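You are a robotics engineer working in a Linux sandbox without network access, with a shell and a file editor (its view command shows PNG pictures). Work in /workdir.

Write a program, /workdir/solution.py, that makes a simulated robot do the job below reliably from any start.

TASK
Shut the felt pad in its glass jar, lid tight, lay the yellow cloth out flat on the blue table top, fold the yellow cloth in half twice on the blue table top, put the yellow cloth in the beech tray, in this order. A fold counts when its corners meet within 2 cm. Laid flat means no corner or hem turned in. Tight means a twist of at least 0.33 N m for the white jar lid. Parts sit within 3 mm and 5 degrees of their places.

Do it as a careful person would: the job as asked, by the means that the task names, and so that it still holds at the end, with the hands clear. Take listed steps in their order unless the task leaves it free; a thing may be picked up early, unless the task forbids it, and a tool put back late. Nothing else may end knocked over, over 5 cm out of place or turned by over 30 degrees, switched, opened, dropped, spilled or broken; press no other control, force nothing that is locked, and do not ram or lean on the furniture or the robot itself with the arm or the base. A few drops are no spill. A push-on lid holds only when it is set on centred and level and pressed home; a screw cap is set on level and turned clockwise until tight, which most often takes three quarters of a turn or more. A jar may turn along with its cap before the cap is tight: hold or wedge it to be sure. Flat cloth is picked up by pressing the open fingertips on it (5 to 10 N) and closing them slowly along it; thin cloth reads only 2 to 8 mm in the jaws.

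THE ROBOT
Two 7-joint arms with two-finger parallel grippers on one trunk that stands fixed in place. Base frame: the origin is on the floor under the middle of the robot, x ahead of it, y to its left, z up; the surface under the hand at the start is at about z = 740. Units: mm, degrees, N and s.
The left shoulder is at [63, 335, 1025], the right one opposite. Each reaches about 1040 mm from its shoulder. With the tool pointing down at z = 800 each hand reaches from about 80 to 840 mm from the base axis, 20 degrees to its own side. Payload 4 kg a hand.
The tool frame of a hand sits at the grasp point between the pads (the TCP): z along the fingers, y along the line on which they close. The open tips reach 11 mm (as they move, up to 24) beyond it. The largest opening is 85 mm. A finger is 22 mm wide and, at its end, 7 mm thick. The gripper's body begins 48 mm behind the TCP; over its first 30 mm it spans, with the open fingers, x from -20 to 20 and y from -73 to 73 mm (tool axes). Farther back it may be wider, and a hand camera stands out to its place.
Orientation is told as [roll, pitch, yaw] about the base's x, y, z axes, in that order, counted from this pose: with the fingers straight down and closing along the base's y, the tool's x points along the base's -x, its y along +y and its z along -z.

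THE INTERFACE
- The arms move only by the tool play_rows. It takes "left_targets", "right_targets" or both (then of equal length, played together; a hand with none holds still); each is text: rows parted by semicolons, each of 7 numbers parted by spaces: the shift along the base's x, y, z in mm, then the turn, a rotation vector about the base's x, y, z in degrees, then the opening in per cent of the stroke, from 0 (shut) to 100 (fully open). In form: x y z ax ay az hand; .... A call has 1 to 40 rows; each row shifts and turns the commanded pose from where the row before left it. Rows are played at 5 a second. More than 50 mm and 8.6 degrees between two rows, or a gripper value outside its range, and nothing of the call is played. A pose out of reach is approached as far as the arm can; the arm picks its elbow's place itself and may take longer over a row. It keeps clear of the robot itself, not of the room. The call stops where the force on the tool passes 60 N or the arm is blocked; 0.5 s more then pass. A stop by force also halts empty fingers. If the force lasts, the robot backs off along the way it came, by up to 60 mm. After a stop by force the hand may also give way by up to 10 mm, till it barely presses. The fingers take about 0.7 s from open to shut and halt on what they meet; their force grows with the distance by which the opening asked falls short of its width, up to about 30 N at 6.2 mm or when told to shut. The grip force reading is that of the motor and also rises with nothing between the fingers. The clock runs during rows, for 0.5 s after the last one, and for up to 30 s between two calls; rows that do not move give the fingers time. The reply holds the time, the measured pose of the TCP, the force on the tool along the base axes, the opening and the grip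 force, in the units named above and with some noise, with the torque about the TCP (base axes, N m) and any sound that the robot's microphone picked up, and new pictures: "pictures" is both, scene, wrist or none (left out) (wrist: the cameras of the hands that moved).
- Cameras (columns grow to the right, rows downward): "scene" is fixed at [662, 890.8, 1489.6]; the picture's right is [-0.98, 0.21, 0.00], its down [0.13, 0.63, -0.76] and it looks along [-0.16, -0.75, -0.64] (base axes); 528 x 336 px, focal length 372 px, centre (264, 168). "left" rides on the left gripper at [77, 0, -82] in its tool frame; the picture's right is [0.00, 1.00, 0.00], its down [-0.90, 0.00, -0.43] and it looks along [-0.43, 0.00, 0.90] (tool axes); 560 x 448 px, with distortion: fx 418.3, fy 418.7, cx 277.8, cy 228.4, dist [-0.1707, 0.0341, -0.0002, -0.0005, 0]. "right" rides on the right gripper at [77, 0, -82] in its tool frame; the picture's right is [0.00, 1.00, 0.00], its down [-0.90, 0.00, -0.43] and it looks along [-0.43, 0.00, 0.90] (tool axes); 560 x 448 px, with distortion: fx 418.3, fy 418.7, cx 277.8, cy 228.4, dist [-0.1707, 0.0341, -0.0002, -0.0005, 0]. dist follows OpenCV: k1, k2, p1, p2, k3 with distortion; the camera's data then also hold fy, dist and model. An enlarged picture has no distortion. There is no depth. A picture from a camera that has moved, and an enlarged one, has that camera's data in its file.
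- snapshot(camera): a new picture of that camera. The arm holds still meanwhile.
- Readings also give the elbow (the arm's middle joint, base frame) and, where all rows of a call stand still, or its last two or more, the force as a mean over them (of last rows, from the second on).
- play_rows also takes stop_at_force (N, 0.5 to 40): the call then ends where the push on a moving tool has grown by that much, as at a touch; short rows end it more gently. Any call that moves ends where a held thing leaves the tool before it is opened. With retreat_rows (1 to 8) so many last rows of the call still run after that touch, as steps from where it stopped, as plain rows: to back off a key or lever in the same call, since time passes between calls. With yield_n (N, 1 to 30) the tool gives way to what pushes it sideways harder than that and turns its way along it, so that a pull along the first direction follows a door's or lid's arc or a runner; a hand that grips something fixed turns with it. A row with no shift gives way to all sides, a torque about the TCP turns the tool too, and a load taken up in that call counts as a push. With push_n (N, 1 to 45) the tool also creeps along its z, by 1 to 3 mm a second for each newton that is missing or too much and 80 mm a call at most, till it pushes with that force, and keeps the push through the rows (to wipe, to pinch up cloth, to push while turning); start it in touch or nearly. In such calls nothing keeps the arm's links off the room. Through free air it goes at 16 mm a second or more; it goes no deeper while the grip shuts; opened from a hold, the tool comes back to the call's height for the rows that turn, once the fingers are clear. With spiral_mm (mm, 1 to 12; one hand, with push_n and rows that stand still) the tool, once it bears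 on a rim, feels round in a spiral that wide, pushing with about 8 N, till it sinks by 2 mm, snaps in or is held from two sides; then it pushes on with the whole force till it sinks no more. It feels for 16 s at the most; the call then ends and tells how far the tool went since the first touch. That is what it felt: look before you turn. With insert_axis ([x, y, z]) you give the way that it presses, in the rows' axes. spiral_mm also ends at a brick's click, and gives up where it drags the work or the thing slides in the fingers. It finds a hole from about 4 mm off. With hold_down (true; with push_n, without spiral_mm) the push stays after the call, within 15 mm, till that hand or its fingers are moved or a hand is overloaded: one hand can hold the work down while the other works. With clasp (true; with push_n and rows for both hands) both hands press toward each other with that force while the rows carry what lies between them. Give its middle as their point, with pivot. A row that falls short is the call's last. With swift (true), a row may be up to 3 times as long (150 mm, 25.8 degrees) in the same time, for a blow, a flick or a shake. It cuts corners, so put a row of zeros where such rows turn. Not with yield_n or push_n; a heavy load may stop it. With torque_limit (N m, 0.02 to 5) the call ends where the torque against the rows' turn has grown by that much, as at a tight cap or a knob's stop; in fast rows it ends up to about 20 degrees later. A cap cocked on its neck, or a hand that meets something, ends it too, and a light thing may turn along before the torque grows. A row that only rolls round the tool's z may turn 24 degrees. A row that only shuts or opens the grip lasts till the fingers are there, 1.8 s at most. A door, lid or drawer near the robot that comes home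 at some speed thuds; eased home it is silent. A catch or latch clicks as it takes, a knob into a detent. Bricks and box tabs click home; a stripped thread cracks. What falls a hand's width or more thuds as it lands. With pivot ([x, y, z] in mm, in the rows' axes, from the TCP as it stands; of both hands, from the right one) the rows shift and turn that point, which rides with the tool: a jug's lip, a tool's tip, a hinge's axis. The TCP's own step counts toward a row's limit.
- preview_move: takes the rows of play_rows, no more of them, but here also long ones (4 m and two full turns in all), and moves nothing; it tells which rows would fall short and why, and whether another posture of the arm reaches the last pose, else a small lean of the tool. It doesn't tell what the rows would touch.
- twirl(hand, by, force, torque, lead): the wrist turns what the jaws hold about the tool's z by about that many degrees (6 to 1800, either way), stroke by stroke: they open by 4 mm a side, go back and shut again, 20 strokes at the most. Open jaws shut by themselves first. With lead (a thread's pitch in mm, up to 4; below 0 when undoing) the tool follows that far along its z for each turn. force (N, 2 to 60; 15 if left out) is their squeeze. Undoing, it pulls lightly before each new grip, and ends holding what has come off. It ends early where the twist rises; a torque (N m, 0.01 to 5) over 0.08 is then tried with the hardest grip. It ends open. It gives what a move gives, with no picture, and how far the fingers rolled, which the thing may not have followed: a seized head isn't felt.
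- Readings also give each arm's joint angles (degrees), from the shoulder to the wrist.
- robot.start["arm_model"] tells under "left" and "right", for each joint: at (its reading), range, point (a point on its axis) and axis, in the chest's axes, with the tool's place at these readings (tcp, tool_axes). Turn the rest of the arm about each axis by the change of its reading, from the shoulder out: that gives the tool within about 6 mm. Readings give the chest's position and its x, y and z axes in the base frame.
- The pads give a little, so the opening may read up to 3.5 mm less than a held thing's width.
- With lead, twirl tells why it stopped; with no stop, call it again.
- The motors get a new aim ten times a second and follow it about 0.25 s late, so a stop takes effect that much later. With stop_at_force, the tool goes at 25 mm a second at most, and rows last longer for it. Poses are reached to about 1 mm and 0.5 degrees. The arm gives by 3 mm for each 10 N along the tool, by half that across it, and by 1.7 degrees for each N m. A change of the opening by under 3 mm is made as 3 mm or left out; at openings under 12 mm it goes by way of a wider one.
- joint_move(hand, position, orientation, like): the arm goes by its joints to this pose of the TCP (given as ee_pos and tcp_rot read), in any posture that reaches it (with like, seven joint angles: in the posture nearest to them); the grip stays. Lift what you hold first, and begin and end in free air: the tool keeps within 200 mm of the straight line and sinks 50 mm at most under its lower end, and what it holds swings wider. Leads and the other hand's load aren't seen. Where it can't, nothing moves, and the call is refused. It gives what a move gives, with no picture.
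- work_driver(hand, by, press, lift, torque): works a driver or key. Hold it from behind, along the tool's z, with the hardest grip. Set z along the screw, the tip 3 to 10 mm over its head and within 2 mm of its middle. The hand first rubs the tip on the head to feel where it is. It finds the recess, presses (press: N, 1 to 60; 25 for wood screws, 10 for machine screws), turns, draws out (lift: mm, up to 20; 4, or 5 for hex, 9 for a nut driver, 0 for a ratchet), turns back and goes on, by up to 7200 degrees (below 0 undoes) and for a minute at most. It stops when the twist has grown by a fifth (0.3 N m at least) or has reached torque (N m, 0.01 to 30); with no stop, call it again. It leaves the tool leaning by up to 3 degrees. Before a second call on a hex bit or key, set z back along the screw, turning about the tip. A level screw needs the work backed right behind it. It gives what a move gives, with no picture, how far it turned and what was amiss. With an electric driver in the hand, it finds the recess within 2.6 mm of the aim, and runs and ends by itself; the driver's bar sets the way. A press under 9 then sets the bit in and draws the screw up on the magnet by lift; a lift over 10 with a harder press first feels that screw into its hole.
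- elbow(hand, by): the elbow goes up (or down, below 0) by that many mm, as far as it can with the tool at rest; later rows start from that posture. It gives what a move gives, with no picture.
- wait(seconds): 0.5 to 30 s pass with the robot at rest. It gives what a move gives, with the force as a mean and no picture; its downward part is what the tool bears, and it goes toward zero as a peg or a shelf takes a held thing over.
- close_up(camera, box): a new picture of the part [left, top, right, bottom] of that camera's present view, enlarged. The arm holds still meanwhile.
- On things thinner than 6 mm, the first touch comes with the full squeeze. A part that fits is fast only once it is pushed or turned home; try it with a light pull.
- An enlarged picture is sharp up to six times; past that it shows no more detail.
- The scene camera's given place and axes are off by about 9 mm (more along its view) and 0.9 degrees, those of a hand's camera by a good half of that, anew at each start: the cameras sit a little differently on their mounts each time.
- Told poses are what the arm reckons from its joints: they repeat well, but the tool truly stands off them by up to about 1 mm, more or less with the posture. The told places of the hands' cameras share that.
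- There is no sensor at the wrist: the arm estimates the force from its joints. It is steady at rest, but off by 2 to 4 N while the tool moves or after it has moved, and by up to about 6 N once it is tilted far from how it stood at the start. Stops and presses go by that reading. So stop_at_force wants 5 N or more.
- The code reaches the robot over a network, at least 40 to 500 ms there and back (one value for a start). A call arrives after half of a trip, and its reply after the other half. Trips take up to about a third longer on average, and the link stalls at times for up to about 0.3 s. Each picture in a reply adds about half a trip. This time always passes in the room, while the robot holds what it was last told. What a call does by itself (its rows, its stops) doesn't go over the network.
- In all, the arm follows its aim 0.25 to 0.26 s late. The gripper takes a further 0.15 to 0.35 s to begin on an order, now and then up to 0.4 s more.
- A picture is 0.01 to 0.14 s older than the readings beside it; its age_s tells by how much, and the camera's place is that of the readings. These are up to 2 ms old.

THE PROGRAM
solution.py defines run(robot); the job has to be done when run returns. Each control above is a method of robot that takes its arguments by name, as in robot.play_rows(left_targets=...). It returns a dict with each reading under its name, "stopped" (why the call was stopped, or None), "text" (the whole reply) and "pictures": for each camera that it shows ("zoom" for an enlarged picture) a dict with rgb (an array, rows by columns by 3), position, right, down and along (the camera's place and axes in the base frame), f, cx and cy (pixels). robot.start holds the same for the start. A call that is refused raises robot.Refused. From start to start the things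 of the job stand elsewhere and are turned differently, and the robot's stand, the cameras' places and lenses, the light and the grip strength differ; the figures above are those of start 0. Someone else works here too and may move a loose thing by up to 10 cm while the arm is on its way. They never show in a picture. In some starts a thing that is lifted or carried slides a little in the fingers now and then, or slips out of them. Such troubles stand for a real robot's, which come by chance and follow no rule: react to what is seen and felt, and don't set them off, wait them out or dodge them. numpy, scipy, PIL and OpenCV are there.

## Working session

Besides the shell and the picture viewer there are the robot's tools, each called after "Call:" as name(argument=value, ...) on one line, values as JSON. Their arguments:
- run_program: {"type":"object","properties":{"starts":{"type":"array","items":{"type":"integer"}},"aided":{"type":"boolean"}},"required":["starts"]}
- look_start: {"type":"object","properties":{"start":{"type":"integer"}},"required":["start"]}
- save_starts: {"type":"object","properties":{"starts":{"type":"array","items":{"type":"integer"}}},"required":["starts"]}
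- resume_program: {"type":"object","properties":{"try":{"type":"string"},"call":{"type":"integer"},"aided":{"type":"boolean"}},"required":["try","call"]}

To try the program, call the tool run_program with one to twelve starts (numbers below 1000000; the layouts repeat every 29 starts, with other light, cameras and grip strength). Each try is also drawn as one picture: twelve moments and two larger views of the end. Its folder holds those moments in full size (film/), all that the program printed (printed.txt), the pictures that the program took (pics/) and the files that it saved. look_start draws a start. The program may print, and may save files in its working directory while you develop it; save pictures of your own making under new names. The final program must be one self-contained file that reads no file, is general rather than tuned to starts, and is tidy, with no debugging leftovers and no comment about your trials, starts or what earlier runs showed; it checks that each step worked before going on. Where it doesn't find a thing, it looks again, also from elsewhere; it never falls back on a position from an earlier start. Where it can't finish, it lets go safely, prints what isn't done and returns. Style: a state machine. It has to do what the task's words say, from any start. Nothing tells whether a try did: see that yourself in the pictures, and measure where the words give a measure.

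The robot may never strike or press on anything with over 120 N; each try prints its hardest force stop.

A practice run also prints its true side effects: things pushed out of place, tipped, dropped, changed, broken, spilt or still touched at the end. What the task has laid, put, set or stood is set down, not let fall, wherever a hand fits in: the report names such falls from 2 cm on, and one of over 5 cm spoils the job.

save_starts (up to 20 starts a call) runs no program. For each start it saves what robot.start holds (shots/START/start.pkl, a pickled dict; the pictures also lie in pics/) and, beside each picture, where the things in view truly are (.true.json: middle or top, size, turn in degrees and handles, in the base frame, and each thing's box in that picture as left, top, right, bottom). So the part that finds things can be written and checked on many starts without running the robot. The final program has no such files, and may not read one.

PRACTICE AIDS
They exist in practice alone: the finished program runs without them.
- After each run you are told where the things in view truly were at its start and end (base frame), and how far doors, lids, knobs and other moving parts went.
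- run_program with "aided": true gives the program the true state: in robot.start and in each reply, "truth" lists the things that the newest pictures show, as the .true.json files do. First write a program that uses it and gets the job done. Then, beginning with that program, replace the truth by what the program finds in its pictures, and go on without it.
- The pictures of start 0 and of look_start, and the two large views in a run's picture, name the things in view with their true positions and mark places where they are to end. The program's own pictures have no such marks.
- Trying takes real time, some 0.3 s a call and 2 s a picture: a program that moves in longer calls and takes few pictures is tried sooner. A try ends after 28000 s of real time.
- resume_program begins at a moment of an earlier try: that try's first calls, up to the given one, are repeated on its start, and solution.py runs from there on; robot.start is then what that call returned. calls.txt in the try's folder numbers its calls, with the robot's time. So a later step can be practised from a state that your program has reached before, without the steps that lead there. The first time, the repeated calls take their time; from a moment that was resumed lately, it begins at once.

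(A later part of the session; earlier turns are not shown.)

```bash
cd /workdir && wc -l src/*.py && cat src/d_plan.py
```

```text
   412 src/a_base.py
   141 src/b_view.py
   113 src/c_shape.py
   253 src/d_plan.py
   137 src/dev.py
   190 src/e_cell.py
   105 src/exp1.py
    98 src/exp2.py
    32 src/exp3.py
     6 src/exp4.py
     6 src/exp5.py
    32 src/explib.py
    55 src/explib4.py
   277 src/f_jar.py
   272 src/g_cloth.py
   140 src/h_job.py
  2269 total


# ---------------------------------------------------------------- planning a lay

PINCH = 50.0  # the opening with which the fingers are set on the cloth
GATHER = 18.0  # how far the hand follows the outer finger in, so that the inner one stands still
HEM = 57.0  # the cloth between its edge and the inner finger
LEANS = [(a, b) for a in range(-72, 73, 12) for b in range(-60, 61, 12) if np.hypot(a, b) < 74]


@dataclass
class Pinch(Pose):
    """Open fingertips on the cloth: the way that they gather it, how far the hand follows, the place where they
    end up holding it, and that point of the tool."""
    closing: np.ndarray = None
    gather: float = 0.0
    point: np.ndarray = None
    tip: np.ndarray = None


def pinch_offers(corner, outline, sense, fussy):
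    """Ways to pinch the cloth at a corner, with the camera to one side (sense 1 or -1) of the closing line.
    The hand leans only across that line, so that both fingertips touch."""
    slides = sorted(itertools.product(range(0, 61, 6), range(0, 31, 6)), key=norm)
    gather = GATHER * (corner.outer > -PINCH / 2)
    offers = []
    for angle in corner.angle + np.array([0.0] if corner.exact else [0.0, 15.0, -15.0, 30.0, -30.0, 45.0, -45.0, 67.0, -67.0, 90.0]):
        c, s = ray(angle)
        closing = c * corner.inward + s * corner.along
        first = corner.point + corner.along * (corner.inset + abs(s) * PINCH / 2) + corner.inward * (corner.outer + abs(c) * PINCH / 2)
        spots = (first + a * corner.along + b * corner.inward for a, b in slides)
        spot = next((p for p in spots if corner.exact or min(outline.depth(p + k * closing * PINCH / 2) for k in (-1, 1)) > 2.0), None)
        if spot is None:
            continue
        heading = bearing(closing) + 90.0 * sense
        for tilt in np.arange(-48.0, 49.0, 8.0):
            edge = -11.0 * np.sign(tilt)
            cost = 0.5 * abs(tilt) + fussy * abs(angle - corner.angle) + 0.5 * norm(spot - first)
            pinch = Pinch(at(spot, TOP + 1.0), heading, ray(heading) * tilt, cost, closing, gather, spot + closing * gather,
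                          np.array([edge, 0.0, tip_length(0.0)]))
            offers.append(pinch.carrying([edge, 0.0, tip_length(PINCH)]))
    return offers


def pinches(table, corners, outline, fussy):
    """All the sets of pinches, by hand, with which one or two corners can be taken."""
    offers = [{sense: pinch_offers(corner, outline, sense, fussy) for sense in (1, -1)} for corner in corners]
    found = (table.choose({side: offer[sense] for side, offer, sense in zip(sides, offers, senses)}, PINCH)
             for sides in itertools.permutations(SIDES, len(corners))
             for senses in itertools.product((1, -1), repeat=len(corners)))
    return [holds for holds in found if holds]


def cost_of(poses):
    return sum(pose.cost for pose in poses.values())


@dataclass
class Lane:
    """Where cloth is laid: the hands start above `start` and go along `way`; its trailing edge ends at `edge`."""
    start: np.ndarray
    edge: np.ndarray
    way: np.ndarray
    over_edge: bool
    cost: float


@dataclass
class Lay:
    """What is to be done with the cloth: it is `length` long, `head` of it in the fingers or ahead of them, and `width`
    wide, and is to lie on the `floor` within `area`; the hands may first pull it taut, `span` apart at the most."""
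    area: Patch
    length: float
    width: float
    head: float = HEM
    span: float = 0.0
    floor: float = TOP
    fussy: float = 1.0
    opening: float = PINCH
    glide: float = 34.0
    back: float = 0.0
    smooth: float = 0.0
    ahead: float = 0.0

    @property
    def tail(self):
        return self.length - self.head

    def lanes(self, table):
        area = self.area
        for angle in np.arange(0.0, 360.0, 22.5):
            way = turned(area.u, angle)
            over_edge = bool(self.floor == TOP and way @ table.v > 0.99)
            for drag in (0.0,) if over_edge or self.floor > TOP else (90.0, 50.0, 20.0):
                length = self.length + drag
                slack = area.half - (np.abs(ray(angle)) * length + np.abs(ray(angle + 90.0)) * self.width) / 2
                if slack.min() < 0.0:
                    continue
                for u, v in itertools.product(*(np.linspace(-s, s, 1 + 2 * int(np.ceil(s / 70))) for s in slack)):
                    edge = area.point(u, v) - way * (length / 2 - drag)
                    back = table.local(edge)[1] + table.half[1] + 22.0 if over_edge else drag or 115.0
                    cost = (0.0 if over_edge else 50.0 - 0.3 * drag) + 8.0 * (np.abs([u, v]) >= slack).sum()
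                    yield Lane(edge - way * back, edge, way, over_edge, cost + 0.01 * np.hypot(u, v))


@dataclass
class Carry:
    """Cloth in one or both hands. The line between them is to be turned by `turn`, and made `spread` times as long."""
    table: Table
    holds: dict
    turn: float
    spread: float = 1.0

    @property
    def middle(self):
        return np.mean([hold.point for hold in self.holds.values()], axis=0)

    @property
    def span(self):
        return 2.0 * norm(next(iter(self.holds.values())).point - self.middle)

    def points(self, middle, part=1.0):
        return {side: middle + turned(hold.point - self.middle, self.turn * part) * self.spread
                for side, hold in self.holds.items()}

    def poses(self, points, z, part=1.0, opening=0.0):
        """Poses that hold the cloth at these points. With an opening, they are to let go there: the fingertips'
        lowest corner is at z, and either finger has that much room."""
        offers, touching = {}, opening > 0.0
        for side, hold in self.holds.items():
            heading = hold.heading + self.turn * part
            first = hold.lean @ ray(hold.heading)
            offers[side] = []
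            for a, b in LEANS:
                cost = 0.5 * abs(a) + 0.2 * abs(a - first) + (1.5 if touching else 0.7) * abs(b)
                pose = Pose(at(points[side], z), heading, turned(np.array([a, b], float), heading), cost)
                rise = 11.0 * abs(pose.axes[2, 0]) + hold.tip[0] * pose.axes[2, 0] + 8.0 * abs(pose.axes[2, 1])
                offers[side].append(pose.carrying(hold.tip - pose.axes[2] * rise * touching))
        return self.table.choose(offers, 2.0 * opening)

    def route(self, marks):
        """Poses for each of the marks, or None if one is out of reach or a wrist would have to unwind on the way."""
        found = []
        for mark in marks:
            poses = self.poses(*mark)
            if not poses or found and any(abs(spin(side, poses[side]) - spin(side, found[-1][side])) > 150.0
                                          for side in poses):
                return None
            found.append(poses)
        return found

    def lift(self, hub, lay):
        """Up from the top and round, till the cloth hangs free over the hub."""
        height = lay.tail + 70.0
        parts = np.linspace(0.0, 1.0, 2 + int(abs(self.turn) / 30.0 + 1.0))
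        return self.route((self.points(self.middle + (hub - self.middle) * part, part),
                           lay.floor + 60.0 + (height - 60.0) * min(1.0, 1.6 * part), part) for part in parts)

    def run(self, lane, lay):
        """From hanging free, down along the lane to the floor. The cloth's end brushes the floor first, or its edge."""
        if lane.over_edge:
            hang = min(200.0, lay.tail - 50.0)
            marks = [(lane.start, hang), (lane.start + lane.way * 0.85 * hang, lay.glide + 6.0)]
        else:
            marks = [(lane.start, lay.tail + 12.0), (lane.start + lane.way * 60.0, lay.tail - 18.0)]
        if lay.floor > TOP:
            marks.append((lane.edge + lane.way * 30.0, lay.tail - 30.0))
        marks = [(lane.start, lay.tail + 70.0), *marks, (lane.edge + lane.way * (lay.tail - (20.0 if lay.glide < 40 else 10.0)), lay.glide)]
        landing = (self.points(lane.edge + lane.way * (lay.tail - lay.back)), lay.floor + 5.0, 1.0, lay.opening)
        return self.route([(self.points(xy), lay.floor + z) for xy, z in marks] + [landing])


def strain(side, xy):
    """Roughly how many degrees the hand has to lean to get there."""
    return max(0.0, norm(xy - SHOULDER[side][:2]) - 660.0) / 5.0


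@dataclass
class Plan:
    lay: Lay
    carry: Carry
    lane: Lane
    hub: np.ndarray
    lift: list
    run: list
    cost: float


def plans_to_lay(table, zone, outline, corners, lay, after=None):
    """Ways to take the cloth by the corners and lay it, the cheapest first. `after` tells what a lane costs later on.
    A held hem comes out flat only if it lands the same side up as it lay, which is what sets the turn."""
    spots = zone.grid(30.0, -110.0).reshape(-1, 2)
    lanes, queue, lifts, count = list(lay.lanes(table)), [], {}, itertools.count()
    for holds in pinches(table, corners, outline, lay.fussy):
        points = [hold.point for hold in holds.values()]
        body = corners[0].inward if len(points) == 1 else left_of(unit(points[1] - points[0]))
        bodies = [body * np.sign(body @ (outline.middle - points[0]))] if next(iter(holds.values())).gather else [body, -body]
        hub = min(spots, key=lambda xy: max(norm(xy - SHOULDER[side][:2]) for side in holds) + 0.3 * norm(xy - zone.centre))
        for lane, body in itertools.product(lanes, bodies):
            carry = Carry(table, holds, wrap(bearing(-lane.way) - bearing(body)))
            wide = replace(carry, spread=max(1.0, lay.span / max(carry.span, 1.0)))
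            strains = [strain(side, xy) for middle in (lane.start, lane.edge + lane.way * lay.tail)
                       for side, xy in wide.points(middle).items()]
            if max(strains) < 75.0 and (len(points) == 1 or abs(carry.turn) < 140.0):
                cost = cost_of(holds) + lane.cost + 0.5 * sum(strains) + abs(carry.turn) / 9.0
                queue.append((cost, next(count), Plan(lay, carry, lane, hub, None, None, cost), wide))
    heapq.heapify(queue)
    for _ in range(400):
        if not queue:
            break
        ready = [item for item in queue if item[2].run]
        if len(ready) > 14:
            queue.remove(min(ready))
            heapq.heapify(queue)
            yield min(ready)[2]
            continue
        _, _, plan, wide = heapq.heappop(queue)
        if plan.run:
            yield plan
            continue
        key = (id(plan.carry.holds), round(plan.carry.turn))
        if key not in lifts:
            lifts[key] = wide.poses(wide.points(plan.hub), lay.floor + lay.tail + 70.0) and plan.carry.lift(plan.hub, lay)
        plan.lift = lifts[key]
        plan.run = plan.lift and wide.run(plan.lane, lay)
        if plan.run and all(abs(spin(side, pose) - spin(side, plan.lift[-1][side])) < 150.0 for side, pose in plan.run[0].items()):
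            plan.cost += 0.5 * cost_of(plan.run[-1]) + (after(plan.lane) if after else 0.0)
            heapq.heappush(queue, (plan.cost, next(count), plan, wide))
    yield from (plan for _, _, plan, _ in sorted(queue) if plan.run)


def middle_line(corners, k):
    """The two ends of the line that halves the k-th side of a rectangle and the opposite one, to be pinched astride."""
    ends = [(corners[i] + corners[(i + 1) % 4]) / 2 for i in (k, (k + 2) % 4)]
    along = unit(ends[1] - ends[0])
    return [Corner(end, along * sense, left_of(along), inset=11.0, outer=-PINCH / 2, exact=True) for end, sense in zip(ends, (1, -1))]


def plans_to_fold(table, zone, outline, k, look_ahead):
    """Ways to halve the k-th side of the cloth, the cheapest first; with a look ahead to the pinch for the next fold."""
    corners, costs = outline.corners(), {}
    lengths = sides_of(corners)
    length, width = lengths[[k, k - 2]].mean() / 2, lengths[[k - 1, k - 3]].mean()

    def next_pinch(lane):
        key = tuple(np.round(np.concatenate([lane.edge / 30.0, lane.way * 10.0])))
        if key not in costs:
            strip = Patch(lane.edge + lane.way * length / 2, left_of(lane.way), np.array([width, length]) / 2).corners
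            costs[key] = min(map(cost_of, pinches(table, middle_line(strip, 0), Outline(strip), 3.0)), default=500.0)
        return costs[key]

    lay = Lay(zone, length, width, head=PINCH / 2)
    return plans_to_lay(table, zone, outline, middle_line(corners, k), lay, next_pinch if look_ahead else None)
```

```bash
cd /workdir && cat src/g_cloth.py src/h_job.py
```

```text
# ---------------------------------------------------------------- the cloth

SCOOP = -15.0
VARIANT = dict(taut=True, lay=dict(glide=55.0, back=6.0, smooth=14.0, ahead=6.0))


def is_flat(outline):
    """Whether the outline is that of the whole cloth, with no corner or hem turned in."""
    corners = outline.corners()
    rim = [xy for k in range(4) for xy in np.linspace(corners[k - 1], corners[k], 9)]
    return bool(outline.whole and outline.share > 0.99 and np.abs(sides_of(corners) - np.tile(CLOTH, 2) - 1.5).max() < 10.0
                and min(outline.depth(xy) for xy in rim) > -7.0)


def fold_miss(outline, long, short):
    """Roughly by how much the corners of a folded cloth miss each other, told by how much larger its outline is than
    `long` by `short`, where `short` is the halved side."""
    sides = sides_of(outline.corners())
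    return min(max(np.hypot(2.0 * max(0.0, sides[k + 1] - short), max(0.0, sides[[k, k - 2]].max() - long)),
                   np.hypot(2.0 * max(0.0, sides[k - 1] - short), 0.0), long - sides[[k, k - 2]].min(),
                   short - sides[[k + 1, k - 1]].min()) for k in (0, 1))


def edge_corner(outline, index, sense, chord):
    along = unit(outline.way(index, sense) + chord)
    return Corner(outline.points[index], along, sense * left_of(along))


def tip_corner(outline, index):
    inward = turned(outline.way(index, 1), outline.angle(index) / 2)
    return Corner(outline.points[index], turned(inward, 45.0), turned(inward, -45.0), 45.0)


def spreading_choices(outline, table, trail):
    """Pairs of places to take a crumpled cloth by, with their worth and whether the cloth is slack between them.
    Best are the two ends of a whole edge, next a square corner and a point far along its edge, last any two tips.
    What trailed in the last lay hung free, so its corners are true ones, and single."""
    points, count = outline.points, len(outline.points)
    tips = [i for i in outline.tips() if table.margin(points[i]) > 0.0]
    square = {i: np.exp(-((outline.angle(i) - 90.0) / 22.0) ** 2) for i in tips}
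    fresh = {i: np.clip(1.0 - ((points[i] - points) @ trail).max() / 220.0, 0.0, 1.0) if trail is not None else 0.0 for i in tips}
    for i, j in itertools.permutations(tips, 2):
        chord, arc = points[j] - points[i], outline.stretch(i, 1, 0.0, 2.0 * ((j - i) % count))
        bow = np.abs((arc - points[i]) @ left_of(unit(chord))).max()
        if CLOTH[1] - 55.0 < norm(chord) < CLOTH[0] + 14.0 and bow < 45.0:
            worth = 2.4 + square[i] + square[j] + 0.7 * (fresh[i] + fresh[j]) - np.abs(CLOTH - 5.0 - norm(chord)).min() / 60.0 - bow / 50.0
            yield worth, [edge_corner(outline, i, 1, unit(chord)), edge_corner(outline, j, -1, -unit(chord))], False
    for i, sense in itertools.product(tips, (1, -1)):
        end = (i + sense * int(outline.straight(i, sense) / 2)) % count
        length = norm(points[end] - points[i])
        flap = np.radians(np.clip(2.0 * outline.angle(end) - 180.0, 1.0, 90.0))
        length = min(length, CLOTH[1]) - 15.0 - max(0.0, min((CLOTH.mean() - length) * np.cos(flap), HEM / np.tan(flap)))
        if length > 150.0 and outline.share < 0.8:
            far = (i + sense * int(length / 2)) % count
            chord = unit(points[far] - points[i])
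            yield (square[i] * (0.8 + 1.5 * length / CLOTH[0] + fresh[i]),
                   [edge_corner(outline, i, sense, chord), edge_corner(outline, far, -sense, -chord)], False)
    for i, j in itertools.combinations(tips, 2):
        apart = norm(points[i] - points[j])
        if 175.0 < apart < 400.0:
            worth = 0.3 + 0.3 * (square[i] + square[j]) + 0.4 * (square[i] * fresh[i] + square[j] * fresh[j])
            yield worth, [tip_corner(outline, i), tip_corner(outline, j)], True


class ClothWork:
    """Pinches the cloth up, lets it hang, and lays it down again: flat, folded, or in the tray."""

    def __init__(self, cell):
        self.cell, self.arms = cell, cell.arms
        self.chance = np.random.default_rng(1)
        self.trail = None
        self.shares = []
        self.size = self.crease = None
        self.expected = None

    def zone(self):
        """The free part of the top, between the jar at its left end and the tray."""
        cell, top = self.cell, self.cell.top
        left = max([-top.half[0] + 30.0] + [top.local(xy)[0] + 68.0 for disc, xy in cell.places.items() if disc is SHUT_JAR])
        right = top.local(cell.tray.corners)[:, 0].min() - 12.0
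        left = min(left, right - 425.0)
        return Patch(top.point((left + right) / 2, 0.0), top.u, np.array([(right - left) / 2, top.half[1] - 18.0]))

    def look(self, level=TOP + 2.0):
        cell = self.cell
        near = next(xy for xy in (self.expected, cell.outline and cell.outline.middle, self.zone().centre) if xy is not None)
        self.expected = None
        return cell.look_at_cloth(near, level)

    def rehearse(self, route):
        """Whether the robot itself finds that the hands can go from rest along this route, and back."""
        cell, top = self.cell, self.cell.top
        cell.retire()
        return self.arms.can_play({side: top.way(side, self.arms.pose(side), first.raised(70.0), PINCH)
                                   + [Step(poses[side]) for poses in route] + top.way(side, route[-1][side], top.rest(side))[:2]
                                   for side, first in route[0].items()})

    def pick(self, plans):
        """The first of the plans that passes its rehearsal, or None."""
        return next((plan for plan in itertools.islice(plans, 8)
                     if self.rehearse([plan.carry.holds, *plan.lift, *plan.run])), None)

    def plan(self, outline, corners, lay):
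        return self.pick(plans_to_lay(self.cell.table(), self.zone(), outline, corners, lay))

    def press(self, holds):
        """Sets the open fingertips on the cloth and presses them down."""
        arms = self.arms
        if not self.cell.travel({side: hold.raised(70.0) for side, hold in holds.items()}, PINCH):
            raise Trouble("the hands can't get to the cloth")
        arms.go({side: [Step(hold.raised(12.0), speed=150.0)] for side, hold in holds.items()}, tolerance=12.0)
        free = {side: arms.force(side)[2] for side in holds}
        for rows in (9, 4, 4):
            arms.play({side: [Step(rows=rows)] for side in holds}, push_n=8.0, insert_axis=DOWN)
            if all(arms.force(side)[2] > min(6.5, free[side] + 5.5) for side in holds):
                break

    def pinch(self, plan):
        """Presses the open fingertips on the cloth and closes them along it."""
        arms, holds = self.arms, plan.carry.holds
        self.press(holds)
        grown = tip_length(14.0) - tip_length(PINCH)
        arms.play({side: [Step(arms.pose(side).shifted(at(hold.closing * hold.gather, 0.0) - grown * hold.axes[:, 2]), 14.0, rows=6, ramp=True),
                          Step(gap=0.0, rows=6)] for side, hold in holds.items()}, push_n=8.0, insert_axis=DOWN)
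        if not self.holds_all(holds):
            self.release({side: -hold.closing for side, hold in holds.items()})
            raise Trouble("the fingers caught no cloth")

    def holds_all(self, holds):
        return all(self.arms.gap(side) > 1.2 for side in holds)

    def follow(self, route, speed, pictures="none"):
        """Goes along a route with the cloth; a hand that loses it on the way goes on all the same."""
        ways = {side: [Step(poses[side], speed=speed) for poses in route] for side in route[0]}
        if pictures != "none":
            ways = {side: way + [Step(rows=3)] for side, way in ways.items()}
        for _ in range(3):
            stopped = self.arms.play(ways, pictures=pictures)
            if not stopped:
                return
            if "left the tool" not in stopped:
                break
            side = next(iter(ways))
            gaps = [norm(step.pose.p - self.arms.pose(side).p) for step in ways[side] if step.pose]
            ways = {side: way[int(np.argmin(gaps)):] for side, way in ways.items()}
        raise Trouble(stopped)

    def release(self, outward, opening=PINCH, strokes=()):
        """Opens the fingers on the top with the inner one still, so that the outer one strokes the hem out."""
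        arms = self.arms
        arms.play({side: [Step(rows=4)] for side in outward}, push_n=4.0, insert_axis=DOWN)
        shrunk = tip_length(0.0) - tip_length(opening)
        arms.play({side: [Step(arms.pose(side).shifted(at(way * opening / 2, 0.0) + shrunk * arms.pose(side).axes[:, 2]),
                               opening, rows=6, ramp=True), Step(rows=2)] for side, way in outward.items()},
                  push_n=4.0, insert_axis=DOWN)
        for stroke in strokes:
            arms.play({side: [Step(arms.pose(side).shifted(at(shift, 0.0)), speed=30.0), Step(rows=1)] for side, shift in stroke.items()},
                      push_n=6.0, insert_axis=DOWN)
        arms.play({side: [Step(arms.pose(side).raised(70.0), speed=150.0)] for side in outward})

    def stretch(self, plan):
        """Moves the hands apart till the cloth is taut between them; returns the way down for that span."""
        carry, lay, arms = plan.carry, plan.lay, self.arms
        height = lay.floor + lay.tail + 70.0
        wide = replace(carry, spread=lay.span / carry.span)
        out = np.diff([carry.points(plan.hub)["left"], wide.points(plan.hub)["left"]], axis=0)[0]
        leans = wide.poses(wide.points(plan.hub), height)
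        self.follow([{side: leans[side].shifted(at(out * k, 0.0)) for side, k in zip(SIDES, (-1, 1))}], 200.0)
        arms.play({side: [Step(leans[side], speed=20.0)] for side in SIDES}, stop_at_force=5.0)
        tips = [arms.pose(side).p + arms.pose(side).axes @ carry.holds[side].tip for side in SIDES]
        carry.spread = (norm(tips[0] - tips[1]) - 4.0) / carry.span
        runs = (carry.run(replace(plan.lane, start=plan.lane.start + shift, edge=plan.lane.edge + shift), lay)
                for shift in np.outer([0.0, 1.0, -1.0], unit(out) * (lay.span - carry.span * carry.spread) / 2))
        run = next(filter(None, runs), None)
        if run is None:
            raise Trouble("the cloth can't be laid at this span")
        return run

    def lay_down(self, plan):
        """Takes the cloth up and lays it out along the plan's lane."""
        carry, lane = plan.carry, plan.lane
        self.pinch(plan)
        self.follow(plan.lift, 220.0)
        run = self.stretch(plan) if plan.lay.span > carry.span > 0.0 else plan.run
        self.follow(run[:1], 180.0)
        self.arms.call("wait", seconds=0.8)
        self.follow(run[1:-1], 160.0)
        self.follow(run[-1:], 60.0)
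        middle = np.mean([pose.p[:2] for pose in run[-1].values()], axis=0)
        across = left_of(lane.way)
        strokes = [{side: lane.way * plan.lay.ahead + across * np.sign(across @ (pose.p[:2] - middle)) * plan.lay.smooth
                    for side, pose in run[-1].items()}] if plan.lay.smooth else []
        self.release({side: -turned(hold.closing, carry.turn) if hold.gather else lane.way for side, hold in carry.holds.items()},
                     plan.lay.opening, strokes)
        self.trail, self.expected = lane.way, lane.edge + lane.way * plan.lay.length / 2

    def spread_out(self, outline):
        """One round of opening the cloth up. After rounds that gained nothing, it is shaken up by one tip."""
        table, zone, plans = self.cell.table(), self.zone(), []
        self.shares.append(outline.share)
        stuck = len(self.shares) > 3 and max(self.shares[-3:]) < min(self.shares[-4] + 0.04, 0.8)
        choices = [(worth + self.chance.uniform(0.0, 0.3), corners, slack)
                   for worth, corners, slack in spreading_choices(outline, table, self.trail)]
        for worth, corners, slack in sorted([] if stuck else choices, key=lambda choice: -choice[0])[:14]:
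            if plans and (len(plans) > 2 or worth < max(plan[0] for plan in plans)):
                break
            apart = norm(corners[0].point - corners[1].point)
            whole = apart > CLOTH[1] - 28.0 and not slack
            length = CLOTH.sum() - min(CLOTH, key=lambda side: abs(side - apart)) if whole else CLOTH[0]
            for span in (370.0, 290.0) if slack else (378.0, 0.0) if whole and VARIANT["taut"] else (0.0,):
                lay = Lay(zone, length, min(max(apart, span) + 70.0 * (not whole), 390.0), span=span, fussy=0.3 if slack else 1.0,
                          **(VARIANT["lay"] if whole else {}))
                plan = self.plan(outline, corners, lay)
                if plan:
                    plans.append((worth - plan.cost / 130.0, plan))
                    break
        if not plans:
            self.shares.clear()
            return self.drag(outline, self.chance.permutation(outline.tips()))
        self.lay_down(max(plans, key=lambda plan: plan[0])[1])

    def drag(self, outline, tips):
        """Lifts the cloth with one hand by the first of these tips that can be had, and lays it along the front."""
        table, zone = self.cell.table(), self.zone()
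        front = Patch(zone.point(0.0, -50.0), zone.u, zone.half - [0.0, 50.0])
        for index in tips:
            corners = [tip_corner(outline, index)]
            plan = table.margin(corners[0].point) > -25.0 and self.plan(outline, corners, Lay(front, CLOTH[0], 200.0, fussy=0.2))
            if plan:
                return self.lay_down(plan)
        raise Trouble("no part of the cloth can be pinched")

    def shove(self, outline):
        """Takes the tip of the heap that lies nearest to the small things over to the heap's far side."""
        cell = self.cell
        things = np.array(list(cell.places.values()))
        zone = self.zone()
        back = Patch(zone.point(zone.half[0] - 120.0, 60.0), zone.u, np.array([120.0, zone.half[1] - 60.0]))
        for index in sorted(outline.tips(), key=lambda i: cdist(outline.points[i:i + 1], things).min()):
            corners = [tip_corner(outline, index)]
            plan = self.plan(outline, corners, Lay(back, 200.0, 150.0, fussy=0.2))
            if plan:
                return self.lay_down(plan)
        raise Trouble("the cloth can't be got out of the way")

    def fold(self, outline, sides, look_ahead, bias):
        """Lifts the cloth by both ends of its middle line, so that the halves hang evenly, and lays it down so.
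        The lower half takes the longer way round the fingers, so it is given `bias` more. Tells whether there was a way."""
        plans = [plans_to_fold(self.cell.table(), self.zone(), outline, k, look_ahead) for k in sides]
        plan = self.pick(heapq.merge(*plans, key=lambda plan: plan.cost))
        if plan is None:
            return False
        upper = at(turned(-plan.lane.way, -plan.carry.turn), 0.0)
        plan.carry.holds = {side: hold.shifted(upper * bias) for side, hold in plan.carry.holds.items()}
        self.lay_down(plan)
        self.size, self.crease, self.trail = (plan.lay.width, plan.lay.length), plan.lane.way, None
        return True

    def stow(self, outline):
        """Takes the folded cloth by the middle of its last crease and lays it in the tray."""
        cell, corners = self.cell, outline.corners()
        lengths = sides_of(corners)
        k = min(range(4), key=lambda k: side_corners(corners, k)[0].inward @ self.crease)
        ends = side_corners(corners, k)
        middle = replace(ends[0], point=(ends[0].point + ends[1].point) / 2, inset=0.0, outer=SCOOP, exact=True)
        inside = replace(cell.tray, half=np.full(2, TRAY_HALF.min() - 12.0))
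        plan = self.plan(outline, [middle], Lay(inside, lengths[k - 1], lengths[k], head=PINCH + SCOOP, floor=TRAY_FLOOR, opening=34.0))
        if plan is None:
            raise Trouble("the folded cloth can't be taken to the tray")
        self.lay_down(plan)


# ---------------------------------------------------------------- the job

class Job:
    """The state machine. Each state does one step, checks it, and names the next state."""

    TRIES = {"begin": 3, "search": 8, "calibrate": 4, "stand_jar": 8, "free_things": 4, "pad": 8, "lid": 8, "tighten": 5,
             "park": 4, "flatten": 30, "second_fold": 8, "stow": 6, "check": 8}

    def __init__(self, robot):
        self.cell = Cell(robot)
        self.cloth = ClothWork(self.cell)
        self.jar = None
        self.calibrated = []
        self.tries = dict.fromkeys(self.TRIES, 0)
        self.to_do = ["the pad is not in the jar", "the lid is not tight", "the cloth has not lain flat",
                      "the cloth is not folded twice", "the cloth is not in the tray"]

    def run(self, state="begin"):
        while state and self.tries[state] < self.TRIES[state]:
            self.tries[state] += 1
            try:
                state = getattr(self, state)()
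            except Trouble as trouble:
                print(f"{state}: {trouble}")
                self.make_safe()
                state = self.after_trouble(state)
        self.make_safe()
        print("Not done: " + "; ".join(self.to_do) if self.to_do else "The job is done.")

    def make_safe(self):
        try:
            self.cell.let_go()
        except Trouble as trouble:
            print(f"letting go: {trouble}")

    def after_trouble(self, state):
        if state in ("calibrate", "stand_jar", "free_things", "pad", "lid", "tighten", "park"):
            return "search"
        return state

    def done(self, text):
        if text in self.to_do:
            self.to_do.remove(text)

    def begin(self):
        self.cell.find_top()
        for side in sorted(SIDES, key=lambda side: -abs(self.cell.top.rest(side).heading)):
            self.cell.arms.swing(side, self.cell.top.rest(side))
        self.cell.find_top()
        return "search"

    def search(self):
        cell = self.cell
        shut = SHUT_JAR in cell.places
        if not cell.search((SHUT_JAR,) if shut else (JAR, PAD, LID)):
            raise Trouble("not all the things show")
        self.jar = self.jar or JarWork(cell)
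        if shut:
            return "tighten" if "the lid is not tight" in self.to_do else "park"
        return "calibrate" if not self.calibrated else "stand_jar"

    def calibrate(self):
        side = OTHER[self.jar.hand] if self.calibrated else self.jar.hand
        self.cell.calibrate(side, known=bool(self.calibrated))
        self.calibrated.append(side)
        return "pad" if len(self.calibrated) == 2 else "stand_jar"

    def stand_jar(self):
        if not self.jar.stand_jar(JAR):
            return "free_things"
        return "pad" if len(self.calibrated) == 2 else "calibrate"

    def free_things(self):
        outline = self.cloth.look()
        self.cloth.shove(outline)
        return "search"

    def pad(self):
        if not self.jar.pad_is_in():
            if not self.jar.fetch(PAD):
                return "free_things"
            self.jar.put_pad_in()
            return "pad"
        self.done("the pad is not in the jar")
        del self.cell.places[PAD]
        return "lid"

    def lid(self):
        if not self.jar.fetch(LID):
            return "free_things"
        self.jar.screw_lid_on()
        return "tighten"

    def tighten(self):
        if not self.jar.stand_jar(SHUT_JAR):
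            return "free_things"
        if not self.jar.tighten(0.6 if self.tries["tighten"] < 3 else 0.48):
            return "tighten"
        self.done("the lid is not tight")
        return "park"

    def park(self):
        return "flatten" if self.jar.park() else "free_things"

    def flatten(self):
        outline = self.cloth.look()
        if is_flat(outline) and self.cell.top.margin(outline.points) > 0.0:
            self.done("the cloth has not lain flat")
            if self.cloth.fold(outline, (0, 1), look_ahead=True, bias=1.2):
                return "second_fold"
        self.cloth.spread_out(outline)
        return "flatten"

    def second_fold(self):
        outline = self.cloth.look(TOP + 4.0)
        if fold_miss(outline, *self.cloth.size) > 40.0 or not self.cloth.fold(outline, (0,), look_ahead=False, bias=3.0):
            return "flatten"
        return "stow"

    def stow(self):
        self.cell.look_at_tray()
        outline = self.cloth.look(TOP + 7.0)
        if fold_miss(outline, *self.cloth.size) > 40.0:
            return "flatten"
        self.cloth.stow(outline)
        return "check"

    def check(self):
        outline = self.cloth.look(TRAY_FLOOR + 7.0)
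        if self.cell.tray.margin(outline.points) < 2.0 or fold_miss(outline, *self.cloth.size) > 40.0:
            return "flatten"
        self.done("the cloth is not folded twice")
        self.done("the cloth is not in the tray")
        return None


def run(robot):
    Job(robot).run()
```

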